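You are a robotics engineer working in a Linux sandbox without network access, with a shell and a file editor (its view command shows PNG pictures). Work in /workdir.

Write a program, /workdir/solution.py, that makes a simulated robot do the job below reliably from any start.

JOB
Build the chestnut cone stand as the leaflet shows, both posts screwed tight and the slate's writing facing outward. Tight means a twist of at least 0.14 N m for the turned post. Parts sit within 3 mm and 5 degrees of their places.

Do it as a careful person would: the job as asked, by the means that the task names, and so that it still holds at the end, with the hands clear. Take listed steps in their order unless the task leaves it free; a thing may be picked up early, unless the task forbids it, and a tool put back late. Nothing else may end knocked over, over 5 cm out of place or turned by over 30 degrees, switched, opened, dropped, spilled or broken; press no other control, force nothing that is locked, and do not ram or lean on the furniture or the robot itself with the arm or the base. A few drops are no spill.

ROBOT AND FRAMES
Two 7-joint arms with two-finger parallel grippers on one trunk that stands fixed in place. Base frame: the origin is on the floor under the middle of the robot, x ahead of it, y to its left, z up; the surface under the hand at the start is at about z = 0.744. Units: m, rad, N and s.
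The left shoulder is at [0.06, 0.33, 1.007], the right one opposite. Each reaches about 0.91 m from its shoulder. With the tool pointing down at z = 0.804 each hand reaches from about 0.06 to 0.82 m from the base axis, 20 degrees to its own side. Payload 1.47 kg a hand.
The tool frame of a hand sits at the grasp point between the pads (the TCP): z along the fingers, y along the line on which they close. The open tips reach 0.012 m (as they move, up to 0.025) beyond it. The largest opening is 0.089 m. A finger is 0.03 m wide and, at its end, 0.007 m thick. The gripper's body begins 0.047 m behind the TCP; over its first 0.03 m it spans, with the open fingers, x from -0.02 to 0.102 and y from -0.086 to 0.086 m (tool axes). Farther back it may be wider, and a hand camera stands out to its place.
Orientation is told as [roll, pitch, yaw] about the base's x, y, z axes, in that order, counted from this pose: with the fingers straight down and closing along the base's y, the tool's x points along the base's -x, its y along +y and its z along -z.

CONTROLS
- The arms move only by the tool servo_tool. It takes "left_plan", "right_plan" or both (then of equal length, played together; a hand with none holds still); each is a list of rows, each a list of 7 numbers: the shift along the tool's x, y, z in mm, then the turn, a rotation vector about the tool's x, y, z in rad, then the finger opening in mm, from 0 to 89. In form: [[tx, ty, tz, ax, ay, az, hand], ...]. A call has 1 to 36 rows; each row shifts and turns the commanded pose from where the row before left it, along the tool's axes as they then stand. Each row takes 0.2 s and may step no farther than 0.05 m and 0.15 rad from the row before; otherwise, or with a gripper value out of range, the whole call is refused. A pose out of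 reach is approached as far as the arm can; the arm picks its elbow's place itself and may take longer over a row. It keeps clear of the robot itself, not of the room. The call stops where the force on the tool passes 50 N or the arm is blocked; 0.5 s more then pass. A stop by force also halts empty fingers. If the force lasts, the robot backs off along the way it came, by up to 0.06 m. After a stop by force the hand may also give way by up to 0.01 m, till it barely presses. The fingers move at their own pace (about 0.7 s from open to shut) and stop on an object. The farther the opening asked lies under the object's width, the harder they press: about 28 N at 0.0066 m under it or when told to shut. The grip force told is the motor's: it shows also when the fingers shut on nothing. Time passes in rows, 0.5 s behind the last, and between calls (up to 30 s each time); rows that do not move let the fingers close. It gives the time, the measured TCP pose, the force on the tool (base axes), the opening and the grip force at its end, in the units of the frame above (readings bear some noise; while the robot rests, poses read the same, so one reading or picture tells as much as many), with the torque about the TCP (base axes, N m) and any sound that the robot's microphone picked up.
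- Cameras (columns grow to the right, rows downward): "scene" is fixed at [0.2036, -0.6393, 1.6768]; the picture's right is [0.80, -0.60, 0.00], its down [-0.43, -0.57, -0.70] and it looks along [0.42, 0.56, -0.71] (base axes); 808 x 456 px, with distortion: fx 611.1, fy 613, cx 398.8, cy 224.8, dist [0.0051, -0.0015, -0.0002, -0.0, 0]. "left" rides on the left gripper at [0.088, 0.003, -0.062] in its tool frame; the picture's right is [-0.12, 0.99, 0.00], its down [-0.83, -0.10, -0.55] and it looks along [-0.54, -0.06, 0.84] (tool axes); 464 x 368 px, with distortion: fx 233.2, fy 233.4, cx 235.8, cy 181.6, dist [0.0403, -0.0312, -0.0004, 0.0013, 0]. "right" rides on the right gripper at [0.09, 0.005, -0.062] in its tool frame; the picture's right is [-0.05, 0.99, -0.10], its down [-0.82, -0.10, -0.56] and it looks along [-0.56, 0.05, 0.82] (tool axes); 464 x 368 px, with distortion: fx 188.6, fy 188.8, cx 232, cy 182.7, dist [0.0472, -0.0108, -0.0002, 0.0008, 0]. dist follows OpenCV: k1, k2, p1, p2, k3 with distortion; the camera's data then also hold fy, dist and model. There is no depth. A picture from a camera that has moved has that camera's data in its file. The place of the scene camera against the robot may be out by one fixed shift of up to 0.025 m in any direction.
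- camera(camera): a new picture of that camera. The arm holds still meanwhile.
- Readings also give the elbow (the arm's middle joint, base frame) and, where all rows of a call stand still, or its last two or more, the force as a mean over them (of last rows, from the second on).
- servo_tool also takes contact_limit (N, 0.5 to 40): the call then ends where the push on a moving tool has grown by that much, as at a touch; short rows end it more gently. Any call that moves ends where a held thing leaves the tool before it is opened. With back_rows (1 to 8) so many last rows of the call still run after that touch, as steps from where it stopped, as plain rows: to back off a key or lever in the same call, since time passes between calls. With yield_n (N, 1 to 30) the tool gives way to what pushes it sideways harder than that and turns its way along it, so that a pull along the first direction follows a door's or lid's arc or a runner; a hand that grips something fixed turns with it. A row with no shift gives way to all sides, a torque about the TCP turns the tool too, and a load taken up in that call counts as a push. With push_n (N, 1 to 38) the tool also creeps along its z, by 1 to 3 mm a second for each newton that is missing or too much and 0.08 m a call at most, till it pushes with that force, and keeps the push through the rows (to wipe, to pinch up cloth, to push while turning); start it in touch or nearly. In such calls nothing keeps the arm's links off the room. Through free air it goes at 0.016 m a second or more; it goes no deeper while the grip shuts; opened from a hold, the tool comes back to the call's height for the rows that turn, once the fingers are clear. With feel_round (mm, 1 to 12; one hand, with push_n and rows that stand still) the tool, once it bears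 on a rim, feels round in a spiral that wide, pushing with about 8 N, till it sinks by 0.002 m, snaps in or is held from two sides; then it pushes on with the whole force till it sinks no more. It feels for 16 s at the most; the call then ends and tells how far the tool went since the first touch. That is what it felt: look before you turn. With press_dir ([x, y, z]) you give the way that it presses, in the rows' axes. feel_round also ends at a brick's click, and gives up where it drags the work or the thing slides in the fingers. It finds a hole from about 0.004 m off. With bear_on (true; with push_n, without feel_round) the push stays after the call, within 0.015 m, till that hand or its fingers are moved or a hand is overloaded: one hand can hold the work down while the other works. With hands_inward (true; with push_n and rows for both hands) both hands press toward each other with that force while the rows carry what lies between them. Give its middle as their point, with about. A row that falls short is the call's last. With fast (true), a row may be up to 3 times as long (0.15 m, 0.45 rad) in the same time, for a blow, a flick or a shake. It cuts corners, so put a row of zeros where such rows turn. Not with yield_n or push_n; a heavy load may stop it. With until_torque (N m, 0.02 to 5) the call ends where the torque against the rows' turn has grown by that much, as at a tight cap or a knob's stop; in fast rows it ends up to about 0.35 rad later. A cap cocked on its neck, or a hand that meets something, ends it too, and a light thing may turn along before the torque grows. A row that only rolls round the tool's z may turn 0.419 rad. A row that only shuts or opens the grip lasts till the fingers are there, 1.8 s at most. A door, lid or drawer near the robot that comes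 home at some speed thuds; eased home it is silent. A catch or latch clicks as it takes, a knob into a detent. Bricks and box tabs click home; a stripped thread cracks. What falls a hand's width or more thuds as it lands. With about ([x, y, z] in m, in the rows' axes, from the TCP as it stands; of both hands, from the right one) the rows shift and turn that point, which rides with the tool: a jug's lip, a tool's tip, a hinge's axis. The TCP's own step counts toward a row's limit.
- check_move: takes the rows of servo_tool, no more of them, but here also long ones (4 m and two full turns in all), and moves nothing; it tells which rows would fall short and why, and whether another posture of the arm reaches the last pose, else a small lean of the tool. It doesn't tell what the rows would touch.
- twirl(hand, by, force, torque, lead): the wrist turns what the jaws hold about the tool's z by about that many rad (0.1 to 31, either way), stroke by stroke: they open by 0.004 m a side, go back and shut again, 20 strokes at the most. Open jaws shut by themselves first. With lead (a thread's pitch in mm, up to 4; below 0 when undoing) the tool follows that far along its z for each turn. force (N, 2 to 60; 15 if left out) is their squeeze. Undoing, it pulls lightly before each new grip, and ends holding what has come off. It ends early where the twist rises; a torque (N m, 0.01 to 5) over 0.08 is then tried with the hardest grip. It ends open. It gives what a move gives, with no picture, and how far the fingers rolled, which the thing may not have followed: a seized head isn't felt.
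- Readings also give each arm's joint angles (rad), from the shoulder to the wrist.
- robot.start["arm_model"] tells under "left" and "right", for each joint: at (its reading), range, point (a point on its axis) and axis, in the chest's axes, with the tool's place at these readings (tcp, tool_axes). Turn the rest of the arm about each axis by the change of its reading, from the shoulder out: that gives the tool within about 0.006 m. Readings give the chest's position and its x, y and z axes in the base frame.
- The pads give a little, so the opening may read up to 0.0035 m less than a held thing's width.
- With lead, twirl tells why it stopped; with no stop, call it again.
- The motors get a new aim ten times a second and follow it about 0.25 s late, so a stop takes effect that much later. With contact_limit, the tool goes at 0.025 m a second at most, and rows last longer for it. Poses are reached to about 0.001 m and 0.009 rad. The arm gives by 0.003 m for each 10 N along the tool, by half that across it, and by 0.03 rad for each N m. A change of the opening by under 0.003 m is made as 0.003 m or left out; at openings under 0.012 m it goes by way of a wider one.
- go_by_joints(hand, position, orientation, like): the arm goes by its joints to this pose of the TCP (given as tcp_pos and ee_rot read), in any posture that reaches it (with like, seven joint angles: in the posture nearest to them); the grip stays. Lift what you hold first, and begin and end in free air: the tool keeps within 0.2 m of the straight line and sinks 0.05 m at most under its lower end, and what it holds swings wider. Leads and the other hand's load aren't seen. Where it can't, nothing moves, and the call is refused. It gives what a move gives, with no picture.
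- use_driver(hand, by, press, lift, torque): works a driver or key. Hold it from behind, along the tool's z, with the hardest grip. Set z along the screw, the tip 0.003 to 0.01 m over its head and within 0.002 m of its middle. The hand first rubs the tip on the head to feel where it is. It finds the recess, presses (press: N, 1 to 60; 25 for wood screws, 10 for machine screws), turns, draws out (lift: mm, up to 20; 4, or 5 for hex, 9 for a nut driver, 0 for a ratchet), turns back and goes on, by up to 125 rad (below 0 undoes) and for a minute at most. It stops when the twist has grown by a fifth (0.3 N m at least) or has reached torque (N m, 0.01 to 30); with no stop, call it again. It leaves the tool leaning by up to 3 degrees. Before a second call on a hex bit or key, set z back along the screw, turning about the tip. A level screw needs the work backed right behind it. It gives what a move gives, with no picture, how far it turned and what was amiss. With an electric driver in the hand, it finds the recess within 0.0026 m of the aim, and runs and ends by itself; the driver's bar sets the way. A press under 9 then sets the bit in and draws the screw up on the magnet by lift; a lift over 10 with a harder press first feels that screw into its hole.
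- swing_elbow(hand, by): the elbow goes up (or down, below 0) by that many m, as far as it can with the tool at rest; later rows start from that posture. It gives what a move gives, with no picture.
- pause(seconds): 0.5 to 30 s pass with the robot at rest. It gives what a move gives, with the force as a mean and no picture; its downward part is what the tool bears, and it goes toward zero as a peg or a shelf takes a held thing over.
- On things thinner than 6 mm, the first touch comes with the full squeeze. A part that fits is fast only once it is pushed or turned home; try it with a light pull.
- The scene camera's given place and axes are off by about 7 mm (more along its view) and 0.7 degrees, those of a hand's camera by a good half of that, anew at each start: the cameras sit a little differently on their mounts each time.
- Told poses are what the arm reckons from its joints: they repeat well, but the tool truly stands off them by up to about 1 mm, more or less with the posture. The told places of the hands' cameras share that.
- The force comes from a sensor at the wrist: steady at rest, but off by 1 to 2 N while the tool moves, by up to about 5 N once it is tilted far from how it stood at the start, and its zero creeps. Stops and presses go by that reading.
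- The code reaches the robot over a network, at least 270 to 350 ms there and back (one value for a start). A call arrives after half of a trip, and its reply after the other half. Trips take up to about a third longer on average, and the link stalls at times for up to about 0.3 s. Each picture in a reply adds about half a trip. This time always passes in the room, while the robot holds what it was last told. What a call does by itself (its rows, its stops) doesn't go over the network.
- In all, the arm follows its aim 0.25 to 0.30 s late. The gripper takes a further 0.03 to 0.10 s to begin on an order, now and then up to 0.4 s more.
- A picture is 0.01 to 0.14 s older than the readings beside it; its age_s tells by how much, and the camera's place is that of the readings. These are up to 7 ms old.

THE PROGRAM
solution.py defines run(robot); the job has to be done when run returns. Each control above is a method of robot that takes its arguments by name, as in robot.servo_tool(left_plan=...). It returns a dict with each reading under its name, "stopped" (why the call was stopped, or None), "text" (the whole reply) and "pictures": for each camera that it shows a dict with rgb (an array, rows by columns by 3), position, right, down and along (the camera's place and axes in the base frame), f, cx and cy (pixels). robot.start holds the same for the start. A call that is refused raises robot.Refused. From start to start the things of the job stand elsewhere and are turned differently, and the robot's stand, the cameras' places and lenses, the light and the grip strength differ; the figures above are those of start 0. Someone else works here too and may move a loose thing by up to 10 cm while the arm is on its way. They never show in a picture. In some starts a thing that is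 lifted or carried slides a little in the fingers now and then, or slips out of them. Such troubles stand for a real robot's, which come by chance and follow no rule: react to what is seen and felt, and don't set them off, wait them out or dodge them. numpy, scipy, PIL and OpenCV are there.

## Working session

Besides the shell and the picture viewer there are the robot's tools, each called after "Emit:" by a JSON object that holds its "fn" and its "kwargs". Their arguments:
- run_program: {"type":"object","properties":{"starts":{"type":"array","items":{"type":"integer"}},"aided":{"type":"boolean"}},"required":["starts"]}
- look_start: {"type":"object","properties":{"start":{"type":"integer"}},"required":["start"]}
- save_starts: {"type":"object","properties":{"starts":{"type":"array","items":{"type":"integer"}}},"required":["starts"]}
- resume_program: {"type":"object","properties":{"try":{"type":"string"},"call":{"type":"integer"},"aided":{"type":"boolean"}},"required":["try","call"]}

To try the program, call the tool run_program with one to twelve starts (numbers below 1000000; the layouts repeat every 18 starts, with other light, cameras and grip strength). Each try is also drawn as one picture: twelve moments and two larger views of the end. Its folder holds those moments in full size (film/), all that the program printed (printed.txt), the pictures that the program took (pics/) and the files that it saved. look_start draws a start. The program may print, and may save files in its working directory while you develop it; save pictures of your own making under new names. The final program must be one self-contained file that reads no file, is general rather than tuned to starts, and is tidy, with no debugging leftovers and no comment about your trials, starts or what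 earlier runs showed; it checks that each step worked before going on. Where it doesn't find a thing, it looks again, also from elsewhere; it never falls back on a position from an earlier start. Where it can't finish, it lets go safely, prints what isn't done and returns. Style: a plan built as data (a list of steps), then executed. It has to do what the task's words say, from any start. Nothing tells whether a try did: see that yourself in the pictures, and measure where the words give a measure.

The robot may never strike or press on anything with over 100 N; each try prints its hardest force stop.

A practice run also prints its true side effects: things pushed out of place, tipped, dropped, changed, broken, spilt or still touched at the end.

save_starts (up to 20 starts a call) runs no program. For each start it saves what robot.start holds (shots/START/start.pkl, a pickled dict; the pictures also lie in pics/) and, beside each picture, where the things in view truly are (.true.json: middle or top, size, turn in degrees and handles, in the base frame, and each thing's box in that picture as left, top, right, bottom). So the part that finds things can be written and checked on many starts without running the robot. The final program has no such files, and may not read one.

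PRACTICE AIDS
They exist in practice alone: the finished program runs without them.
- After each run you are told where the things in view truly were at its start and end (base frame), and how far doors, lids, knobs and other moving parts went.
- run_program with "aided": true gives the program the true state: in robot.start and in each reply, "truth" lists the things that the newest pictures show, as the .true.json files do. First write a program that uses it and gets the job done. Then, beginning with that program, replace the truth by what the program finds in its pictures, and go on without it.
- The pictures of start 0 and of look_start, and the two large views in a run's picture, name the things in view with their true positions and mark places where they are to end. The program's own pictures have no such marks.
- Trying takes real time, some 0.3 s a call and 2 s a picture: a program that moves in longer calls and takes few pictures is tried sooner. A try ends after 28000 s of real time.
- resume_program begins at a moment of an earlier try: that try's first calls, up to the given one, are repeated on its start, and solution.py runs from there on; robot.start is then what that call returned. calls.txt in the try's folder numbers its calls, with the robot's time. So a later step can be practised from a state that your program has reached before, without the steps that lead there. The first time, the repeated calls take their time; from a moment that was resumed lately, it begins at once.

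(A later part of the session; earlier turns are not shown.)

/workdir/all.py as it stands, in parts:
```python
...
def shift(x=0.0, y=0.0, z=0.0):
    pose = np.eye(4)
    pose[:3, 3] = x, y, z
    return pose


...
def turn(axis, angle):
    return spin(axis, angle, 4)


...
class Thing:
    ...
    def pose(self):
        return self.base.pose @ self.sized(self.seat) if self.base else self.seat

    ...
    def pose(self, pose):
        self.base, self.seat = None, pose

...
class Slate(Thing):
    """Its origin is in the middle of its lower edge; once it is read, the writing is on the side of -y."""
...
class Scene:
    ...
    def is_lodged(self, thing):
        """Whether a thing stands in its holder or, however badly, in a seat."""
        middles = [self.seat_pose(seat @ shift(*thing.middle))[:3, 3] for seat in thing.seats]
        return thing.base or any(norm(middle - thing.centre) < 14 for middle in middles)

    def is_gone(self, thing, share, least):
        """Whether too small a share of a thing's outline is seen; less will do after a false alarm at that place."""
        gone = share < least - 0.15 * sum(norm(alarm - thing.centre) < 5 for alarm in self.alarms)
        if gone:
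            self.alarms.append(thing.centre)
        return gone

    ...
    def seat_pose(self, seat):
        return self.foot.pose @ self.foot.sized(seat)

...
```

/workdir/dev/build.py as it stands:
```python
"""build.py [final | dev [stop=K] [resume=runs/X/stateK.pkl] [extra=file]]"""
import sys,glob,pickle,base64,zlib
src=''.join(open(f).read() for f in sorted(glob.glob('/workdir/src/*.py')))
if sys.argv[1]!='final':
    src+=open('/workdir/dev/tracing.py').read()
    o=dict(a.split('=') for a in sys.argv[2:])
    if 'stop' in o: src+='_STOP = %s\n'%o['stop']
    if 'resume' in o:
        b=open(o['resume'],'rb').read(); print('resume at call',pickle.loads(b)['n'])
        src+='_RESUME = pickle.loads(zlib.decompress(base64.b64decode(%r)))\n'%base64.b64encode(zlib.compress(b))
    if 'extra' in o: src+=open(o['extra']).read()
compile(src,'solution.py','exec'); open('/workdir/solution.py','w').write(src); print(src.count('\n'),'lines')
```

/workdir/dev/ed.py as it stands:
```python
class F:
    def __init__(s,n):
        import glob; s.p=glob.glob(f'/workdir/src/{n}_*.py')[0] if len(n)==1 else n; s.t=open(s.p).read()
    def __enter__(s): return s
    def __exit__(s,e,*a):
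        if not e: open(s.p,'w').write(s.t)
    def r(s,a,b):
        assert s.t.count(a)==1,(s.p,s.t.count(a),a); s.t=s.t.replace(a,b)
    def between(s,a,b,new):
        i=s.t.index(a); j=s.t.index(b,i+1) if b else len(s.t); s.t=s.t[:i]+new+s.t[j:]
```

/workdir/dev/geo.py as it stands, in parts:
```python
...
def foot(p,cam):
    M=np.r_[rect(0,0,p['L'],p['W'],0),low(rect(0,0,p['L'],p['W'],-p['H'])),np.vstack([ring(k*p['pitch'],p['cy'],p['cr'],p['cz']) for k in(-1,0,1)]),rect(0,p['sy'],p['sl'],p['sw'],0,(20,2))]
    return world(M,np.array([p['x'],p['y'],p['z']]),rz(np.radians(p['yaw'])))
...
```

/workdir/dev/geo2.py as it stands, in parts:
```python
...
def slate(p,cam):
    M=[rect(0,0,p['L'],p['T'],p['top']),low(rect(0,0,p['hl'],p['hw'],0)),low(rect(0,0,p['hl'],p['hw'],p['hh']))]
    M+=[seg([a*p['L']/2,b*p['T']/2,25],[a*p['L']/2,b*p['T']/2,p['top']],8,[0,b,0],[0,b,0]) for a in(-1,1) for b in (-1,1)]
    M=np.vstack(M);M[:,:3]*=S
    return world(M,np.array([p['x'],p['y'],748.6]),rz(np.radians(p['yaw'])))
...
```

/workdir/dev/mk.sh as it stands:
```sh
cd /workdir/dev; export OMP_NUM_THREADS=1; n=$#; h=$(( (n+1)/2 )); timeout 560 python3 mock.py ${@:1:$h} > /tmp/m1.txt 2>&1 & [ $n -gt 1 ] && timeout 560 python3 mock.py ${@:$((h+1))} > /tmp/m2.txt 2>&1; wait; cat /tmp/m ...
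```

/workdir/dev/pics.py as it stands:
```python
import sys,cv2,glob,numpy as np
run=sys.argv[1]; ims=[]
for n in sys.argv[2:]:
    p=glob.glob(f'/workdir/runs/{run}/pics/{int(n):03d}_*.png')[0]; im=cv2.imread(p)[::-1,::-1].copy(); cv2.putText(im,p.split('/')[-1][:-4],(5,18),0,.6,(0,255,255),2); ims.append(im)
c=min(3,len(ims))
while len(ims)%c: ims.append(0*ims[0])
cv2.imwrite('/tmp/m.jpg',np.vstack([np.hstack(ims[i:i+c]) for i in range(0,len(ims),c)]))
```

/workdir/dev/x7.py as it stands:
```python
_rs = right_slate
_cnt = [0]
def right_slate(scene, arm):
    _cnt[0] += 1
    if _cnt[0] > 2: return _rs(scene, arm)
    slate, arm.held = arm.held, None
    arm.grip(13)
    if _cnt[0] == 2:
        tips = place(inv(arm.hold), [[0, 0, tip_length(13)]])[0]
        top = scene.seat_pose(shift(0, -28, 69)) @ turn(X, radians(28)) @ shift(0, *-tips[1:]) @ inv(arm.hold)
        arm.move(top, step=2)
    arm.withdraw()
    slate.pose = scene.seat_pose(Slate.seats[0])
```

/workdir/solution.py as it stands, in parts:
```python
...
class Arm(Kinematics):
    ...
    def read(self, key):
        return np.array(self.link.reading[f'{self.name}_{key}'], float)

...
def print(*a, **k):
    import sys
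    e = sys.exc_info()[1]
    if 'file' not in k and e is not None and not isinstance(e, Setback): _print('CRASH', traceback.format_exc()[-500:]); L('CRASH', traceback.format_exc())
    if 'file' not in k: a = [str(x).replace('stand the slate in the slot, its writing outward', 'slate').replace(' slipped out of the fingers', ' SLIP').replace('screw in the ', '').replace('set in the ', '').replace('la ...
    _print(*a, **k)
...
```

```bash
cd /workdir && grep -v "go_by\|camera\|fit foot" runs/047_start73/log.txt | awk '$1>255' | grep "slate\|STEP\|short of\|touch\|contact\|shove" | cut -c1-170 | head -90
```

```text
 256  811.5   fit slate@[452.1  66.7 812.5] rpy[ 18.1  -0.4 -27.3] [255, 256] share 0.69/68 moved [ 1.3 -0.3 -0.1] 0.1° 
 258  817.6    servo l 11{'contact_limit': 3.0} -> [483.   53.  804.5] w6.5 g27.6 F[-1.   1.6  0.2] T[0.01 0.04 0.06] stopped in row 11 (left hand): the force on the tool
 258  817.6   short of [ 0.6 -0.8  6.3]
 260  817.6   fit slate@[456.7  76.8 777.4] rpy[ 18.2  -0.4 -27.3] [259, 260] share 0.59/47 moved [ 0.4  0.1 -0.6] 0.0° 
 262  823.2    servo l 5{'contact_limit': 3.0} -> [482.2  53.9 800.1] w6.5 g27.4 F[ 0.5  0.7 -0.2] T[0.01 0.04 0.01] stopped in row 5 (left hand): the force on the tool c
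 262  823.2   short of [-0.1 -0.2  1.3]
 277  857.0   fit slate@[455.1  77.5 773.1] rpy[ 16.7  -0.1 -27.4] [273, 277] share 0.93/38 moved [-3.5 -6.9 -0.1] 16.7° 
 277  857.0  SEATED slate False 
 277  857.0  ! SETBACK in check_seated the slate does not sit in its place
 277  857.0 STEP 8 stand the slate in the slot, its writing outward
          slate holder@[617.3 492.3 739. ] rpy[0.  0.  1.6] 
          slate@[455.1  77.5 773.1] rpy[ 16.7  -0.1 -27.4] 
 299  896.3   fit slate@[455.3  77.5 772.8] rpy[ 16.7   0.  -27.2] [295, 299] share 0.91/42 moved [-3.5 -7.  -0.4] 16.7° 
 299  896.3  SEATED slate False 
 299  896.3  ! SETBACK in check_seated the slate does not sit in its place
 301  898.6   fit slate@[455.4  77.8 772.8] rpy[ 16.7   0.  -27.1] [301] share 0.90/38 moved [0.1 0.3 0. ] 0.1° 
 304  904.5   fit slate@[457.   77.8 772.8] rpy[ 16.7   0.  -26.7] [304] share 0.50/48 moved [1.6 0.  0. ] 0.4° 
 304  904.5 STEP 8 stand the slate in the slot, its writing outward
 320  933.4   fit slate@[467.3  71.8 734.8] rpy[  90.     0.  -176.9] [311, 314, 317, 320] share 0.15/32 moved [3.3 3.8 0. ] 7.1° 
 320  933.4   fit slate@[467.3  71.8 734.8] rpy[90.   0.   3.1] [311, 314, 317, 320] share 0.15/32 moved [3.3 3.8 0. ] 7.1° 
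 320  933.4   fit slate@[410.2 100.7 734.8] rpy[ 90.    0.  120.8] [311, 314, 317, 320] share 0.10/27 moved [2.2 0.7 0. ] 0.8° 
 320  933.4   fit slate@[410.2 100.7 734.8] rpy[ 90.    0.  -59.2] [311, 314, 317, 320] share 0.10/27 moved [2.2 0.7 0. ] 0.8° 
 320  933.4   fit slate@[456.7  71.7 759.3] rpy[  0.    0.  151.1] [311, 314, 317, 320] share 0.59/39 moved [ 0.7 15.7  0. ] 0.9° 
 320  933.4   fit slate@[456.6  71.7 759.3] rpy[  0.    0.  -28.9] [311, 314, 317, 320] share 0.59/39 moved [ 0.6 15.7  0. ] 0.9° 
 320  933.4   fit slate@[403.   79.  759.3] rpy[   0.     0.  -176.2] [311, 314, 317, 320] share 0.12/58 moved [-1.  3.  0.] 16.2° 
 320  933.4   fit slate@[403.   79.  759.3] rpy[0.  0.  3.8] [311, 314, 317, 320] share 0.12/58 moved [-1.  3.  0.] 16.2° 
 320  933.4   fit slate@[449.8  77.4 757. ] rpy[ 90.    0.  146.9] [311, 314, 317, 320] share 0.22/76 moved [-10.2   5.4   0. ] 6.9° 
 320  933.4   fit slate@[449.6  77.6 757. ] rpy[ 90.    0.  -33.1] [311, 314, 317, 320] share 0.23/75 moved [-10.4   5.6   0. ] 6.9° 
 320  933.4   fit slate@[396.5 109.2 757. ] rpy[ 90.    0.  152.5] [311, 314, 317, 320] share 0.41/69 moved [ 0.5 -2.8  0. ] 7.5° 
 320  933.4   fit slate@[396.6 109.2 757. ] rpy[ 90.    0.  -27.5] [311, 314, 317, 320] share 0.41/69 moved [ 0.6 -2.8  0. ] 7.5° 
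 320  933.4   fit slate@[456.7  80.5 781.5] rpy[  0.    0.  154.1] [311, 314, 317, 320] share 0.40/63 moved [ 4.7 12.5  0. ] 2.1° 
 320  933.4   fit slate@[456.7  80.5 781.5] rpy[  0.    0.  -25.9] [311, 314, 317, 320] share 0.40/63 moved [ 4.7 12.5  0. ] 2.1° 
 320  933.4   fit slate@[267.8 308.1 781.5] rpy[ 0.   0.  47.4] [311, 314, 317, 320] share 0.14/54 moved [ -8.2 -11.9   0. ] 4.6° 
 320  933.4   fit slate@[267.8 308.1 781.5] rpy[   0.     0.  -132.6] [311, 314, 317, 320] share 0.14/54 moved [ -8.2 -11.9   0. ] 4.6° 
 320  933.4   fit slate@[454.8  78.3 773. ] rpy[ 18.3  -0.5 -28. ] [311, 314, 317, 320] share 0.95/40 moved [-4.  -6.  -0.2] 18.3° 
 320  933.4   fit slate@[463.2  75.8 756.3] rpy[ 92.  -10.2 160.4] [311, 314, 317, 320] share 0.57/49 moved [-0.8  7.8 21.4] 18.6° 
 320  933.4   fit slate@[463.2  75.8 756.3] rpy[ 88.   10.2 -19.6] [311, 314, 317, 320] share 0.57/49 moved [-0.8  7.8 21.4] 18.6° 
 320  933.4   fit slate@[403.6 113.4 748.4] rpy[ 91.   19.2 137.6] [311, 314, 317, 320] share 0.52/40 moved [-4.4 13.4 13.5] 25.9° 
 320  933.4   fit slate@[403.6 113.4 748.3] rpy[ 89.  -19.3 -42.4] [311, 314, 317, 320] share 0.50/40 moved [-4.4 13.4 13.5] 26.0° 
 320  933.4   fit slate@[454.8  64.3 772.2] rpy[  7.5   2.  150.9] [311, 314, 317, 320] share 0.58/63 moved [-1.2  8.3 12.9] 7.8° 
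 320  933.4   fit slate@[454.8  64.3 772.2] rpy[ -7.5  -2.  -29.1] [311, 314, 317, 320] share 0.58/63 moved [-1.2  8.3 12.9] 7.8° 
 320  933.4   fit slate@[400.5  77.2 764.8] rpy[  -9.6    0.8 -164. ] [311, 314, 317, 320] share 0.01/71 moved [-3.5  1.2  5.5] 10.4° 
 320  933.4   fit slate@[400.5  77.2 764.8] rpy[ 9.6 -0.8 16. ] [311, 314, 317, 320] share 0.01/71 moved [-3.5  1.2  5.5] 10.4° 
 320  933.4   fit slate@[454.   73.3 764.7] rpy[ 92.6   6.9 147.1] [311, 314, 317, 320] share 0.47/75 moved [-6.   1.3  7.7] 10.1° 
 320  933.4   fit slate@[453.9  73.1 765. ] rpy[ 87.5  -6.4 -32.5] [311, 314, 317, 320] share 0.47/74 moved [-6.1  1.1  7.9] 10.1° 
 320  933.4   fit slate@[392.8 106.5 763.5] rpy[ 94.4  -1.7 153.8] [311, 314, 317, 320] share 0.45/65 moved [-3.2 -5.5  6.5] 7.8° 
 320  933.4   fit slate@[392.8 106.5 763.5] rpy[ 85.6   1.7 -26.2] [311, 314, 317, 320] share 0.45/65 moved [-3.2 -5.5  6.5] 7.8° 
 320  933.4   fit slate@[454.9  78.1 773.2] rpy[-18.3   0.6 151.9] [311, 314, 317, 320] share 0.95/42 moved [ 2.9 10.1 -8.3] 18.4° 
 320  933.4   fit slate@[454.9  78.1 773.2] rpy[ 18.3  -0.6 -28.1] [311, 314, 317, 320] share 0.95/42 moved [ 2.9 10.1 -8.3] 18.4° 
 320  933.4   fit slate@[264.6 303.9 783.8] rpy[ 4.8  3.3 51.1] [311, 314, 317, 320] share 0.12/54 moved [-11.4 -16.1   2.3] 5.9° 
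 320  933.4   fit slate@[264.6 304.  783.8] rpy[  -4.7   -3.3 -128.9] [311, 314, 317, 320] share 0.12/54 moved [-11.4 -16.    2.3] 5.9° 
 320  933.4   fit slate@[604.3 489.2 761.4] rpy[ 1.3 -8.3  1.5] [311, 314, 317, 320] share 0.14/41 moved [-13.   -3.1  -3.9] 8.4° 
 320  933.4   fit slate@[455.   62.8 773.9] rpy[ -7.9  -3.9 -30.6] [311, 314, 317, 320] share 0.58/65 moved [-2.   9.3 -7.4] 22.6° 
 320  933.4   fit slate@[454.4  64.  772.9] rpy[  8.2   2.6 150.4] [311, 314, 317, 320] share 0.58/64 moved [-3.2  5.1 -3.1] 22.3° 
 320  933.4   fit slate@[454.2  64.3 772.6] rpy[171.6  -1.9 -29. ] [311, 314, 317, 320] share 0.58/64 moved [ 4.7  3.8 -5.4] 22.7° 
 320  933.4   fit slate@[455.1  62.2 774.5] rpy[  7.6   4.7 148.7] [311, 314, 317, 320] share 0.60/66 moved [ 1.   9.  -9.2] 21.8° 
 320  933.4   fit slate@[452.1  66.9 770.8] rpy[170.6   2.  -25.9] [311, 314, 317, 320] share 0.65/58 moved [ 2.   1.7 -2. ] 24.8° 
 320  933.4   fit slate@[454.3  64.  772.9] rpy[  8.3   2.4 150.6] [311, 314, 317, 320] share 0.58/64 moved [ 5.2  5.  -7.1] 22.9° 
 320  933.4   fit slate@[454.6  63.8 772.9] rpy[ -8.3  -2.4 -29.4] [311, 314, 317, 320] share 0.57/65 moved [-4.   7.7 -4.7] 22.8° 
 320  933.4   fit slate@[453.9  64.7 772.3] rpy[  8.6   1.1 151.6] [311, 314, 317, 320] share 0.58/63 moved [ 1.7  5.7 -5.3] 24.7° 
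 320  933.4   fit slate@[454.2  64.1 772.8] rpy[ -8.3  -2.1 -29.2] [311, 314, 317, 320] share 0.58/64 moved [ 5.2  4.8 -6.9] 22.4° 
 320  933.4   fit slate@[455.1  62.2 774.5] rpy[  7.6   4.8 148.6] [311, 314, 317, 320] share 0.59/67 moved [ 1.6  9.2 -9.7] 22.1° 
 320  933.4   fit slate@[454.1  64.4 772.6] rpy[171.7  -2.2 -29.3] [311, 314, 317, 320] share 0.56/64 moved [ 5.4  0.7 -2.6] 22.2° 
 320  933.4   fit slate@[454.6  63.7 773.1] rpy[  8.1   3.  150.1] [311, 314, 317, 320] share 0.58/64 moved [-3.2  6.8 -4.6] 22.4° 
 320  933.4   fit slate@[451.   66.9 771.5] rpy[170.6   1.  -26.8] [311, 314, 317, 320] share 0.66/57 moved [ 2.1  4.9 -5.3] 20.2° 
 320  933.4   fit slate@[454.7  63.6 773.2] rpy[  8.1   3.2 150. ] [311, 314, 317, 320] share 0.58/64 moved [-3.7  6.7 -4.3] 22.1° 
 320  933.4   fit slate@[454.5  64.1 772.7] rpy[ -8.4  -1.9 -29. ] [311, 314, 317, 320] share 0.58/64 moved [-3.6  6.2 -3.7] 22.6° 
 320  933.4   fit slate@[224.4 306.1 813.1] rpy[-55.4  -1.2  89.1] [311, 314, 317, 320] share 0.48/54 moved [ 0.3 -4.9  1.5] 3.1° 
 320  933.4   fit slate@[185.5 217.8 759.4] rpy[ 44.2   6.8 -94.8] [311, 314, 317, 320] share 0.35/80 moved [-5.8  2.2 -5.9] 5.3° 
 320  933.4   fit slate@[595.6 458.8 759.1] rpy[25.6 13.2  7.4] [311, 314, 317, 320] share 0.31/69 moved [1.2 2.6 0.2] 1.2° 
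 324  959.1   fit slate@[450.4  75.6 734.8] rpy[ 90.    0.  152.7] [311, 314, 317, 320, 322, 324] share 0.20/84 moved [2.4 3.6 0. ] 4.7° 
 324  959.1   fit slate@[450.4  75.6 734.8] rpy[ 90.    0.  -27.3] [311, 314, 317, 320, 322, 324] share 0.20/84 moved [2.4 3.6 0. ] 4.7° 
 324  959.1   fit slate@[456.   86.8 734.8] rpy[  90.     0.  -156.4] [311, 314, 317, 320, 322, 324] share 0.11/69 moved [8.  6.8 0. ] 0.4° 
 324  959.1   fit slate@[456.   86.8 734.8] rpy[90.   0.  23.6] [311, 314, 317, 320, 322, 324] share 0.11/69 moved [8.  6.8 0. ] 0.4° 
 324  959.1   fit slate@[453.6  74.1 759.3] rpy[  0.    0.  -27.5] [311, 314, 317, 320, 322, 324] share 0.41/99 moved [5.6 2.1 0. ] 11.5° 
 324  959.1   fit slate@[453.6  74.1 759.3] rpy[  0.    0.  152.5] [311, 314, 317, 320, 322, 324] share 0.41/99 moved [5.6 2.1 0. ] 11.5° 
 324  959.1   fit slate@[278.5 337.8 759.3] rpy[   0.     0.  -131.7] [311, 314, 317, 320, 322, 324] share 0.11/54 moved [ 2.5 -2.2  0. ] 7.7° 
 324  959.1   fit slate@[278.5 337.8 759.3] rpy[ 0.   0.  48.3] [311, 314, 317, 320, 322, 324] share 0.11/54 moved [ 2.5 -2.2  0. ] 7.7° 
 324  959.1   fit slate@[450.3  71.9 757. ] rpy[ 90.    0.  141.6] [311, 314, 317, 320, 322, 324] share 0.22/157 moved [10.3  3.9  0. ] 6.4° 
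 324  959.1   fit slate@[450.3  71.9 757. ] rpy[ 90.    0.  -38.4] [311, 314, 317, 320, 322, 324] share 0.22/157 moved [10.3  3.9  0. ] 6.4° 
 324  959.1   fit slate@[ 485.4 -588.4  757. ] rpy[90.  -0.   5.9] [311, 314, 317, 320, 322, 324] share 0.22/79 moved [-6.6 -4.4  0. ] 10.1° 
 324  959.1   fit slate@[ 485.4 -588.4  757. ] rpy[  90.     0.  -174.1] [311, 314, 317, 320, 322, 324] share 0.22/79 moved [-6.6 -4.4  0. ] 10.1° 
 324  959.1   fit slate@[452.3  73.2 781.5] rpy[  0.    0.  -27.7] [311, 314, 317, 320, 322, 324] share 0.38/163 moved [0.3 1.2 0. ] 0.3° 
 324  959.1   fit slate@[452.3  73.2 781.5] rpy[  0.    0.  152.3] [311, 314, 317, 320, 322, 324] share 0.38/163 moved [0.3 1.2 0. ] 0.3° 
 324  959.1   fit slate@[267.8 308.1 781.5] rpy[ 0.   0.  47.4] [311, 314, 317, 320, 322, 324] share 0.14/54 moved [ -8.2 -11.9   0. ] 4.6° 
 324  959.1   fit slate@[267.8 308.1 781.5] rpy[   0.     0.  -132.6] [311, 314, 317, 320, 322, 324] share 0.14/54 moved [ -8.2 -11.9   0. ] 4.6° 
 324  959.1   fit slate@[454.8  77.  771.4] rpy[ 13.1   0.1 -27.1] [311, 314, 317, 320, 322, 324] share 0.80/113 moved [-4.  -7.3 -1.7] 13.1° 
 324  959.1   fit slate@[458.1  83.7 768.5] rpy[122.7  -0.6 152.9] [311, 314, 317, 320, 322, 324] share 0.45/153 moved [10.1 11.7 33.7] 33.0° 
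 324  959.1   fit slate@[458.2  83.7 768.4] rpy[ 57.4   0.6 -27.1] [311, 314, 317, 320, 322, 324] share 0.45/153 moved [10.2 11.7 33.6] 33.0° 
 324  959.1   fit slate@[451.7  78.3 773.7] rpy[ 53.9  31.5 166.7] [311, 314, 317, 320, 322, 324] share 0.28/140 moved [ 3.7 -1.7 38.9] 53.3° 
```

```bash
cd /workdir && awk '$1>324' runs/047_start73/log.txt | grep -v "go_by\|camera\|fit foot\|, 3.., 3..," | grep "fit slate\|STEP\|short of\|contact\|shove\|servo" | cut -c1-130 | head -70; python3 dev/pics.py 047_start73 301 304; ls runs/047_start73/v3[3-9]*
```

```text
 330  999.4   fit slate@[454.9  77.6 772.8] rpy[ 16.6   0.  -27.3] [328, 330] share 0.88/41 moved [-3.7 -6.8 -0.3] 16.6° 
 332 1003.2   fit slate@[455.2  78.  772.7] rpy[ 17.6   0.2 -27.1] [332] share 0.90/38 moved [ 0.3  0.4 -0.1] 1.0° 
 333 1006.0    servo l 1 -> [436.7  17.3 916.4] w19.6 g0.0 F[ 0.6  0.5 -0.4] T[-0.06  0.07  0.05] 
 335 1009.2   fit slate@[458.   77.3 774.7] rpy[ 18.1   0.3 -26.9] [335] share 0.75/49 moved [ 2.7 -0.7  2. ] 0.6° 
 336 1011.0    servo l 1 -> [477.4  32.7 871.1] w19.6 g0.0 F[ 0.8  0.6 -0.3] T[-0.09  0.11  0.03] 
 337 1014.8    servo l 14{'contact_limit': 5} -> [485.3  48.4 819.2] w19.6 g0.1 F[ 0.7  0.8 -0.4] T[-0.1   0.09  0.03] 
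 337 1014.8   short of [0.6 0.6 1. ]
 338 1016.1    servo l 1 -> [485.2  48.1 819.4] w12.4 g0.0 F[ 1.   0.5 -0.1] T[-0.08  0.14  0.04] 
 339 1019.0    servo l 10 -> [490.7  66.5 818.2] w12.4 g0.1 F[ 0.7  0.5 -0.4] T[-0.05  0.07  0.03] 
 340 1021.1    servo l 6 -> [478.6  43.2 867. ] w12.4 g0.0 F[ 0.8  0.6 -0.3] T[-0.07  0.09  0.04] 
 347 1037.1    servo l 1 -> [519.8 210.7 843.2] w88.8 g0.1 F[1.2 0.8 0.2] T[-0.03  0.12 -0.1 ] 
 352 1046.2   fit slate@[460.8  89.6 771.3] rpy[-11.3  -0.2 -27.6] [348, 352] share 0.79/46 moved [ 2.4  4.9 -1.9] 11.3° 
 352 1046.2 STEP 8 stand the slate in the slot, its writing outward
 374 1087.2   fit slate@[460.8  89.  772.1] rpy[-10.    0.1 -27.3] [370, 374] share 0.81/68 moved [ 1.9  4.1 -1.1] 10.0° 
 376 1089.7   fit slate@[461.1  89.6 770.4] rpy[-13.4  -0.2 -27.9] [376] share 0.75/38 moved [ 0.3  0.6 -1.7] 3.5° 
 377 1092.7    servo l 1 -> [442.   27.9 915.8] w19.6 g0.0 F[ 0.7  0.8 -0.8] T[-0.05  0.08  0.05] 
 379 1095.3   fit slate@[460.   88.2 772.5] rpy[-11.8   1.2 -26.7] [379] share 0.88/38 moved [-1.1 -1.5  2.1] 2.4° 
 380 1097.4    servo l 1 -> [480.2  42.8 863.2] w19.6 g0.1 F[ 0.6  0.7 -0.8] T[-0.05  0.07  0.03] 
 381 1101.1    servo l 14{'contact_limit': 5} -> [490.5  66.1 814.5] w19.6 g0.1 F[ 0.7  0.5 -0.8] T[-0.03  0.08  0.04] 
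 381 1101.1   short of [-0.7 -0.  -0. ]
 382 1102.4    servo l 1 -> [490.5  65.8 814.8] w12.7 g0.0 F[ 0.9  0.5 -0.7] T[-0.03  0.09  0.05] 
 383 1103.9    servo l 3 -> [489.4  62.9 821.6] w12.7 g0.1 F[1.6 0.4 0.4] T[-0.03  0.12  0.01] 
 384 1105.0    servo l 1 -> [489.1  63.1 822. ] w9.6 g0.1 F[1.  0.7 1.8] T[-0.01  0.09  0.03] 
 385 1107.6    servo l 8 -> [489.3  63.4 829.4] w9.6 g0.1 F[ 0.7  0.3 -0.6] T[-0.04  0.09  0.02] 
 386 1109.7    servo l 6 -> [482.4  50.7 882.9] w9.6 g0.0 F[ 0.7  0.4 -0.8] T[-0.04  0.09  0.02] 
 393 1124.8    servo l 1 -> [520.  211.4 843.1] w88.8 g0.2 F[1.3 1.1 0.1] T[-0.06  0.13 -0.09] 
 398 1135.4   fit slate@[460.9  89.7 771. ] rpy[-12.5  -0.  -27.6] [394, 398] share 0.71/46 moved [ 2.4  5.3 -2.1] 12.5° 
 398 1135.4 STEP 8 stand the slate in the slot, its writing outward
 420 1179.0   fit slate@[460.9  89.1 771.8] rpy[-10.3   0.1 -27.3] [416, 420] share 0.85/71 moved [ 2.1  4.3 -1.4] 10.3° 
 422 1181.7   fit slate@[461.2  89.8 770.3] rpy[-13.5  -0.1 -27.6] [422] share 0.78/38 moved [ 0.3  0.7 -1.5] 3.2° 
 423 1184.8    servo l 1 -> [441.9  29.2 915.2] w19.6 g0.0 F[ 0.9  0.4 -1. ] T[0.   0.12 0.08] 
 425 1187.3   fit slate@[460.1  88.  772.7] rpy[-12.    1.4 -26.6] [425] share 0.90/38 moved [-1.1 -1.8  2.4] 2.3° 
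 427 1191.0   fit slate@[460.   88.4 772.9] rpy[-11.4   1.1 -26.8] [427] share 0.94/29 moved [-0.1  0.4  0.2] 0.7° 
 428 1193.0    servo l 2 -> [416.8  79.2 866.6] w19.6 g0.0 F[ 1.1  0.4 -1. ] T[-0.02  0.14  0.08] 
 429 1196.7    servo l 14{'contact_limit': 5} -> [425.4 100.  817.6] w19.6 g0.0 F[ 1.   0.3 -0.7] T[-0.02  0.13  0.07] 
 429 1196.7   short of [-0.2 -0.6  0.6]
 430 1198.0    servo l 1 -> [425.2 100.1 817.4] w12.4 g0.1 F[ 0.9  0.6 -0.6] T[-0.06  0.12  0.06] 
 431 1200.1    servo l 2 -> [424.   96.8 821.9] w12.7 g0.6 F[1.9 0.5 1.6] T[-0.05  0.14  0.03] 
 432 1201.7    servo l 1 -> [423.8  96.7 822.2] w9.6 g0.6 F[2.  0.8 3.9] T[-0.02  0.16  0.05] 
 433 1204.2    servo l 8 -> [423.4  97.4 828.8] w9.2 g0.2 F[ 1.2  0.5 -0.7] T[-0.05  0.18  0.05] 
 434 1206.4    servo l 6 -> [416.8  85.2 882.4] w9.2 g0.1 F[ 1.   0.8 -0.4] T[-0.11  0.16  0.04] 
 441 1223.4    servo l 1 -> [519.8 211.2 843.7] w88.8 g0.1 F[ 1.8  0.7 -0.1] T[-0.06  0.18 -0.16] 
 446 1232.7   fit slate@[460.7  89.2 771.5] rpy[-11.4  -0.  -27.5] [442, 446] share 0.73/46 moved [ 2.2  4.9 -1.6] 11.4° 
 446 1232.7 STEP 8 stand the slate in the slot, its writing outward
 469 1274.2   fit slate@[460.8  88.8 772.1] rpy[-10.2   0.2 -27.4] [465, 469] share 0.81/66 moved [ 1.9  4.3 -1.1] 10.2° 
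 471 1277.2   fit slate@[461.   89.6 770.3] rpy[-13.7  -0.4 -28.1] [471] share 0.72/38 moved [ 0.2  0.9 -1.8] 3.7° 
 472 1280.6    servo l 1 -> [441.5  28.1 915.1] w19.6 g0.0 F[ 0.8  0.7 -0.6] T[-0.07  0.12  0.06] 
 474 1283.9   fit slate@[460.3  89.1 771.8] rpy[-11.1  -0.1 -27.5] [474] share 0.94/29 moved [-0.7 -0.6  1.5] 2.7° 
 475 1285.9    servo l 1 -> [477.4  42.8 863.1] w19.6 g0.0 F[ 0.7  0.8 -0.2] T[-0.11  0.1   0.04] 
 476 1289.6    servo l 14{'contact_limit': 5} -> [489.7  66.6 814.2] w19.6 g0.1 F[ 0.7  0.5 -0.9] T[-0.03  0.07  0.05] 
 476 1289.6   short of [-0.4  0.1 -0.4]
 477 1291.0    servo l 1 -> [489.5  66.3 814.3] w12.7 g0.1 F[ 0.8  0.5 -0.9] T[-0.03  0.09  0.07] 
 478 1292.7    servo l 3 -> [489.6  63.4 820.1] w12.7 g0.2 F[ 1.   0.6 -0.6] T[-0.07  0.16  0.05] 
 479 1294.3    servo l 1 -> [489.6  63.4 820.4] w9.6 g0.1 F[ 1.2  0.6 -0.5] T[-0.1   0.2   0.05] 
 480 1296.8    servo l 8 -> [489.6  63.7 829.4] w9.6 g0.0 F[ 0.9  0.4 -0.6] T[-0.05  0.14  0.05] 
 481 1298.9    servo l 6 -> [482.7  51.1 883.1] w9.6 g0.1 F[ 0.9  0.5 -0.9] T[-0.06  0.14  0.04] 
 487 1314.2    servo l 1 -> [519.9 211.2 843.1] w88.8 g0.1 F[1.6 0.6 0.1] T[-0.02  0.17 -0.14] 
 492 1325.0   fit slate@[458.2  84.5 772.3] rpy[  0.4  -0.  -27.4] [488, 492] share 0.81/40 moved [-0.2 -0.2 -0.9] 0.4° 
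 494 1327.7 STEP 9 look the stand over
 512 1361.2 STEP 10 take the hands clear
runs/047_start73/v330.jpg
runs/047_start73/v332.jpg
runs/047_start73/v335.jpg
runs/047_start73/v348.jpg
runs/047_start73/v352.jpg
runs/047_start73/v358.jpg
runs/047_start73/v361.jpg
runs/047_start73/v364.jpg
runs/047_start73/v367.jpg
runs/047_start73/v370.jpg
runs/047_start73/v374.jpg
runs/047_start73/v376.jpg
runs/047_start73/v379.jpg
runs/047_start73/v394.jpg
runs/047_start73/v398.jpgTraceback (most recent call last):
  File "/workdir/dev/pics.py", line 4, in <module>
    p=glob.glob(f'/workdir/runs/{run}/pics/{int(n):03d}_*.png')[0]; im=cv2.imread(p)[::-1,::-1].copy(); cv2.putText(im,p.split('/')[-1][:-4],(5,18),0,.6,(0,255,255),2); ims.append(im)
      ~~~~~~~~~~~~~~~~~~~~~~~~~~~~~~~~~~~~~~~~~~~~~~~~~~~~~~~~~^^^
IndexError: list index out of range
```

View /workdir/runs/047_start73/v304.jpg

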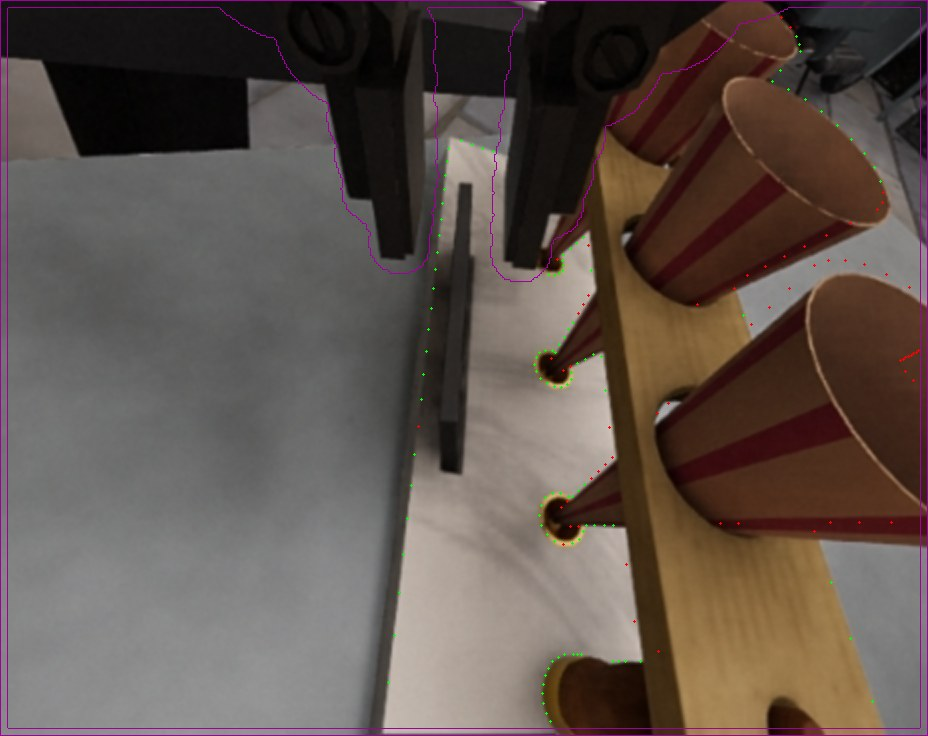

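```bash
cd /workdir/dev && cat > /tmp/e3.py <<'EOF'
from ed import F
with F('g') as f:
    f.r('''    """Loosens the grip and draws the fingers up and inward, so that the slate comes upright and sinks into the slot."""
    slate, arm.held = arm.held, None
''','''    """Loosens the grip and draws the fingers up against the slate's lean, so that it comes upright and sinks home."""
    slate, arm.held = arm.held, None
    overshoot = -2 * np.sign(slate.pose[:3, Z] @ scene.foot.pose[:3, Y])
''')
    f.r("leans = scene.seat_pose(shift(0, -38, 70)) @ turn(X, radians(range(12, 27, 2)))","leans = scene.seat_pose(Slate.seats[0] @ shift(0, overshoot, 55)) @ turn(X, radians(range(12, 27, 2)))")
with F('e') as f:
    f.r("""        if count >= 20 and self.is_gone(thing, share, 0.35 if thing is self.foot else 0.6):""","""        if count >= 20 and self.is_gone(thing, share, 0.35 if thing is self.foot or self.is_lodged(thing) else 0.6):""")
EOF
PYTHONPATH=. python3 /tmp/e3.py; cd ..; awk 'length>120' src/*.py; python3 dev/build.py dev resume=runs/036_start62/state251.pkl extra=dev/x7.py
```

```text
resume at call 251
2476 lines
```

Emit:
{"fn": "resume_program", "kwargs": {"try": "036_start62", "call": 251}}

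```text
start 62: the program ran to its end; ended at 1072 s after 167 calls; force stops 0; side effects: none; picture: runs/048_start62/film.png
truly, at the start (base frame, m): marble foot middle [0.496, -0.111, 0.755], turned -170.0 degrees; holed rail middle [0.731, -0.021, 0.745], turned 90.0 degrees; paper cone middle [0.708, 0.38, 0.754], turned -87.0 degrees; paper cone middle [0.688, 0.302, 0.754], turned 72.0 degrees; paper cone middle [0.654, -0.32, 0.754], turned 5.0 degrees; price slate middle [0.712, 0.223, 0.775], turned -25.0 degrees; turned post middle [0.483, -0.441, 0.751], turned 82.0 degrees; turned post middle [0.484, -0.316, 0.751], turned -179.0 degrees
truly, at the end (base frame, m): marble foot middle [0.496, -0.112, 0.755], turned -171.0 degrees; holed rail middle [0.498, -0.126, 0.855], turned -171.0 degrees; paper cone middle [0.497, -0.127, 0.835], turned 15.0 degrees; paper cone middle [0.42, -0.138, 0.835], turned 23.0 degrees; paper cone middle [0.578, -0.114, 0.835], turned 24.0 degrees; price slate middle [0.489, -0.072, 0.784], turned -171.0 degrees; turned post middle [0.355, -0.15, 0.815], turned 171.0 degrees; turned post middle [0.641, -0.103, 0.815], turned -69.0 degrees
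slate: the slate does not sit in its place
slate: the slate does not sit in its place
The stand is built.
```

```bash
cd /workdir && bash dev/mk.sh 0 1 2 3 4 5 6 7 8 9 10 11 12 13 14 15 16 17 | cut -c1-60 | head -40; grep -c FAIL /tmp/m[12].txt; python3 dev/build.py dev
```

```text
0 cpu 27 clock 741 pull 0 R:po(t30 g65) h110 >t60 c19 R:po(t
1 cpu 17 clock 700 pull 0 L:po(t40 g64) h109 >t50 c11 L:po(t
2 cpu 28 clock 718 pull 50 R:po(t30 g65) h128 >t59 c14 L:po(
3 cpu 19 clock 702 pull 0 R:po(t30 g59) h122 >t60 c15 R:po(t
4 cpu 36 clock 776 pull 65 R:po(t30 g60) h123 >t60 c7 L:po(t
5 cpu 41 clock 796 pull 25 R:po(t30 g60) h123 >t59 c14 L:po(
6 cpu 24 clock 696 pull 0 R:po(t30 g62) h107 {NOWATCH} >t60 
7 cpu 30 clock 719 pull 0 R:po(t30 g62) h107 >t59 c13 L:po(t
8 cpu 16 clock 674 pull 0 R:po(t40 g67) h126 >t50 c14 R:po(t
9 cpu 23 clock 749 pull 0 R:po(t40 g68) h130 >t49 c14 L:po(t
10 cpu 18 clock 739 pull 60 R:po(t30 g66) h128 >t59 c15 L:po
11 cpu 26 clock 758 pull 10 R:po(t40 g69) h114 >t49 c43 R:po
12 cpu 18 clock 716 pull 0 R:po(t30 g65) h110 >t60 c37 L:po(
13 cpu 34 clock 760 pull 25 R:po(t20 g55) h100 >t69 c39 L:po
14 cpu 18 clock 719 pull 65 R:po(t40 g70) h115 >t50 c52 R:po
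15 cpu 33 clock 700 pull 30 R:po(t30 g61) h124 >t60 c18 L:po
16 cpu 16 clock 735 pull 0 R:po(t40 g68) h129 >t50 c34 L:po(
17 cpu 33 clock 743 pull 15 R:po(t40 g66) h111 >t50 c57 R:po
/tmp/m1.txt:0
/tmp/m2.txt:0
2462 lines
```

Emit:
{"fn": "run_program", "kwargs": {"starts": [91,97,94]}}

```text
start 91: the program ran to its end; ended at 933 s after 327 calls; force stops 0; side effects: none; picture: runs/049_start91/film.png
truly, at the start (base frame, m): marble foot middle [0.476, 0.117, 0.746], turned -27.0 degrees; holed rail middle [0.748, 0.066, 0.737], turned -80.0 degrees; paper cone middle [0.641, 0.295, 0.745], turned 114.0 degrees; paper cone middle [0.635, 0.388, 0.745], turned 100.0 degrees; paper cone middle [0.74, -0.289, 0.745], turned -165.0 degrees; price slate middle [0.619, 0.492, 0.764], turned 2.0 degrees; turned post middle [0.54, -0.067, 0.743], turned 53.0 degrees; turned post middle [0.484, -0.177, 0.743], turned -137.0 degrees; slate holder middle [0.619, 0.492, 0.739], turned -178.0 degrees
truly, at the end (base frame, m): marble foot middle [0.476, 0.116, 0.746], turned -27.0 degrees; holed rail middle [0.482, 0.129, 0.838], turned -27.0 degrees; paper cone middle [0.548, 0.097, 0.821], turned -12.0 degrees; paper cone middle [0.482, 0.128, 0.821], turned 3.0 degrees; paper cone middle [0.414, 0.162, 0.821], turned 108.0 degrees; price slate middle [0.459, 0.083, 0.773], turned -27.0 degrees; turned post middle [0.362, 0.189, 0.802], turned 59.0 degrees; turned post middle [0.602, 0.069, 0.802], turned -83.0 degrees
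second post: the post SLIP
The stand is built.

start 97: the program ran to its end; ended at 1037 s after 364 calls; force stops 0; side effects: none; picture: runs/049_start97/film.png
truly, at the start (base frame, m): marble foot middle [0.685, -0.004, 0.76], turned -78.0 degrees; holed rail middle [0.856, 0.087, 0.75], turned -91.0 degrees; paper cone middle [0.676, 0.288, 0.76], turned 101.0 degrees; paper cone middle [0.67, 0.38, 0.76], turned 95.0 degrees; paper cone middle [0.672, 0.493, 0.76], turned 82.0 degrees; price slate middle [0.856, -0.177, 0.78], turned 96.0 degrees; turned post middle [0.612, -0.222, 0.757], turned -170.0 degrees; turned post middle [0.566, -0.349, 0.757], turned -71.0 degrees
truly, at the end (base frame, m): marble foot middle [0.684, -0.005, 0.76], turned -78.0 degrees; holed rail middle [0.699, -0.001, 0.86], turned -78.0 degrees; paper cone middle [0.7, -0.002, 0.841], turned 102.0 degrees; paper cone middle [0.682, 0.077, 0.841], turned -18.0 degrees; paper cone middle [0.716, -0.079, 0.841], turned 117.0 degrees; price slate middle [0.646, -0.013, 0.789], turned -78.0 degrees; turned post middle [0.73, -0.143, 0.821], turned -127.0 degrees; turned post middle [0.669, 0.14, 0.821], turned 84.0 degrees
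The stand is built.

start 94: the program ran to its end; ended at 999 s after 373 calls; force stops 0; side effects: none; picture: runs/049_start94/film.png
truly, at the start (base frame, m): marble foot middle [0.594, 0.032, 0.747], turned 163.0 degrees; holed rail middle [0.824, -0.154, 0.737], turned 71.0 degrees; paper cone middle [0.686, -0.468, 0.746], turned -17.0 degrees; paper cone middle [0.715, 0.228, 0.746], turned 87.0 degrees; paper cone middle [0.715, 0.293, 0.746], turned 93.0 degrees; price slate middle [0.716, 0.142, 0.766], turned 166.0 degrees; turned post middle [0.615, -0.178, 0.743], turned 131.0 degrees; turned post middle [0.702, -0.118, 0.743], turned 9.0 degrees; slate holder middle [0.716, 0.142, 0.739], turned -14.0 degrees
truly, at the end (base frame, m): marble foot middle [0.538, 0.049, 0.747], turned 163.0 degrees; holed rail middle [0.534, 0.036, 0.842], turned 163.0 degrees; paper cone middle [0.606, 0.014, 0.824], turned -152.0 degrees; paper cone middle [0.46, 0.058, 0.824], turned -17.0 degrees; paper cone middle [0.535, 0.035, 0.824], turned -17.0 degrees; price slate middle [0.549, 0.085, 0.774], turned 163.0 degrees; turned post middle [0.402, 0.076, 0.804], turned 102.0 degrees; turned post middle [0.665, -0.005, 0.804], turned 159.0 degrees
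first post: the post SLIP
The stand is built.
```

```bash
cd /workdir && python3 dev/build.py final && mkdir -p bak/v9 && cp src/*.py bak/v9/ && (python3 -m pyflakes solution.py 2>&1 | head); grep -n "open(\|pickle\|truth\|print(\|TODO\|debug\|trial\|earlier run\|import " solution.py; head -22 solution.py; python3 - <<'EOF'
import ast,re
src=open('/workdir/solution.py').read(); t=ast.parse(src)
names=[n.name for n in ast.walk(t) if isinstance(n,(ast.FunctionDef,ast.ClassDef))]+[x.id for n in t.body if isinstance(n,ast.Assign) for tg in n.targets for x in ast.walk(tg) if isinstance(x,ast.Name)]
print('unused:',[n for n in set(names) if len(re.findall(r'\b'+n+r'\b',src))<2])
EOF
```

```text
2328 lines
python3.13: No module named pyflakes
7:from collections import Counter, namedtuple
8:from contextlib import suppress
9:from itertools import filterfalse, islice, product
11:import cv2
12:import numpy as np
13:from numpy import pi, radians
14:from numpy.linalg import inv, norm
15:from scipy import ndimage
16:from scipy.spatial.distance import cdist
17:from scipy.spatial.transform import Rotation
2314:        print(f'{step.name}: {trouble}')
2325:            print('Not done:', '; '.join(step.name for step in PLAN if not step.done(scene)))
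2328:    print('The stand is built.')
"""Builds the chestnut cone stand: two posts screwed onto the foot, the rail, three cones, the slate.

The hand cameras find the parts by fitting their outlines, a planner chooses grasps and ways that keep
clear of everything else, and each step of the plan is checked before the next one begins.
Lengths are in mm, angles in rad, and a pose is a 4 x 4 matrix in the base frame.
"""
from collections import Counter, namedtuple
from contextlib import suppress
from itertools import filterfalse, islice, product

import cv2
import numpy as np
from numpy import pi, radians
from numpy.linalg import inv, norm
from scipy import ndimage
from scipy.spatial.distance import cdist
from scipy.spatial.transform import Rotation

X, Y, Z = 0, 1, 2
UP = np.array([0.0, 0.0, 1.0])
DOWN = np.diag([-1.0, 1.0, -1.0, 1.0])  # the tool with its fingers down, closing along y

unused: []
```

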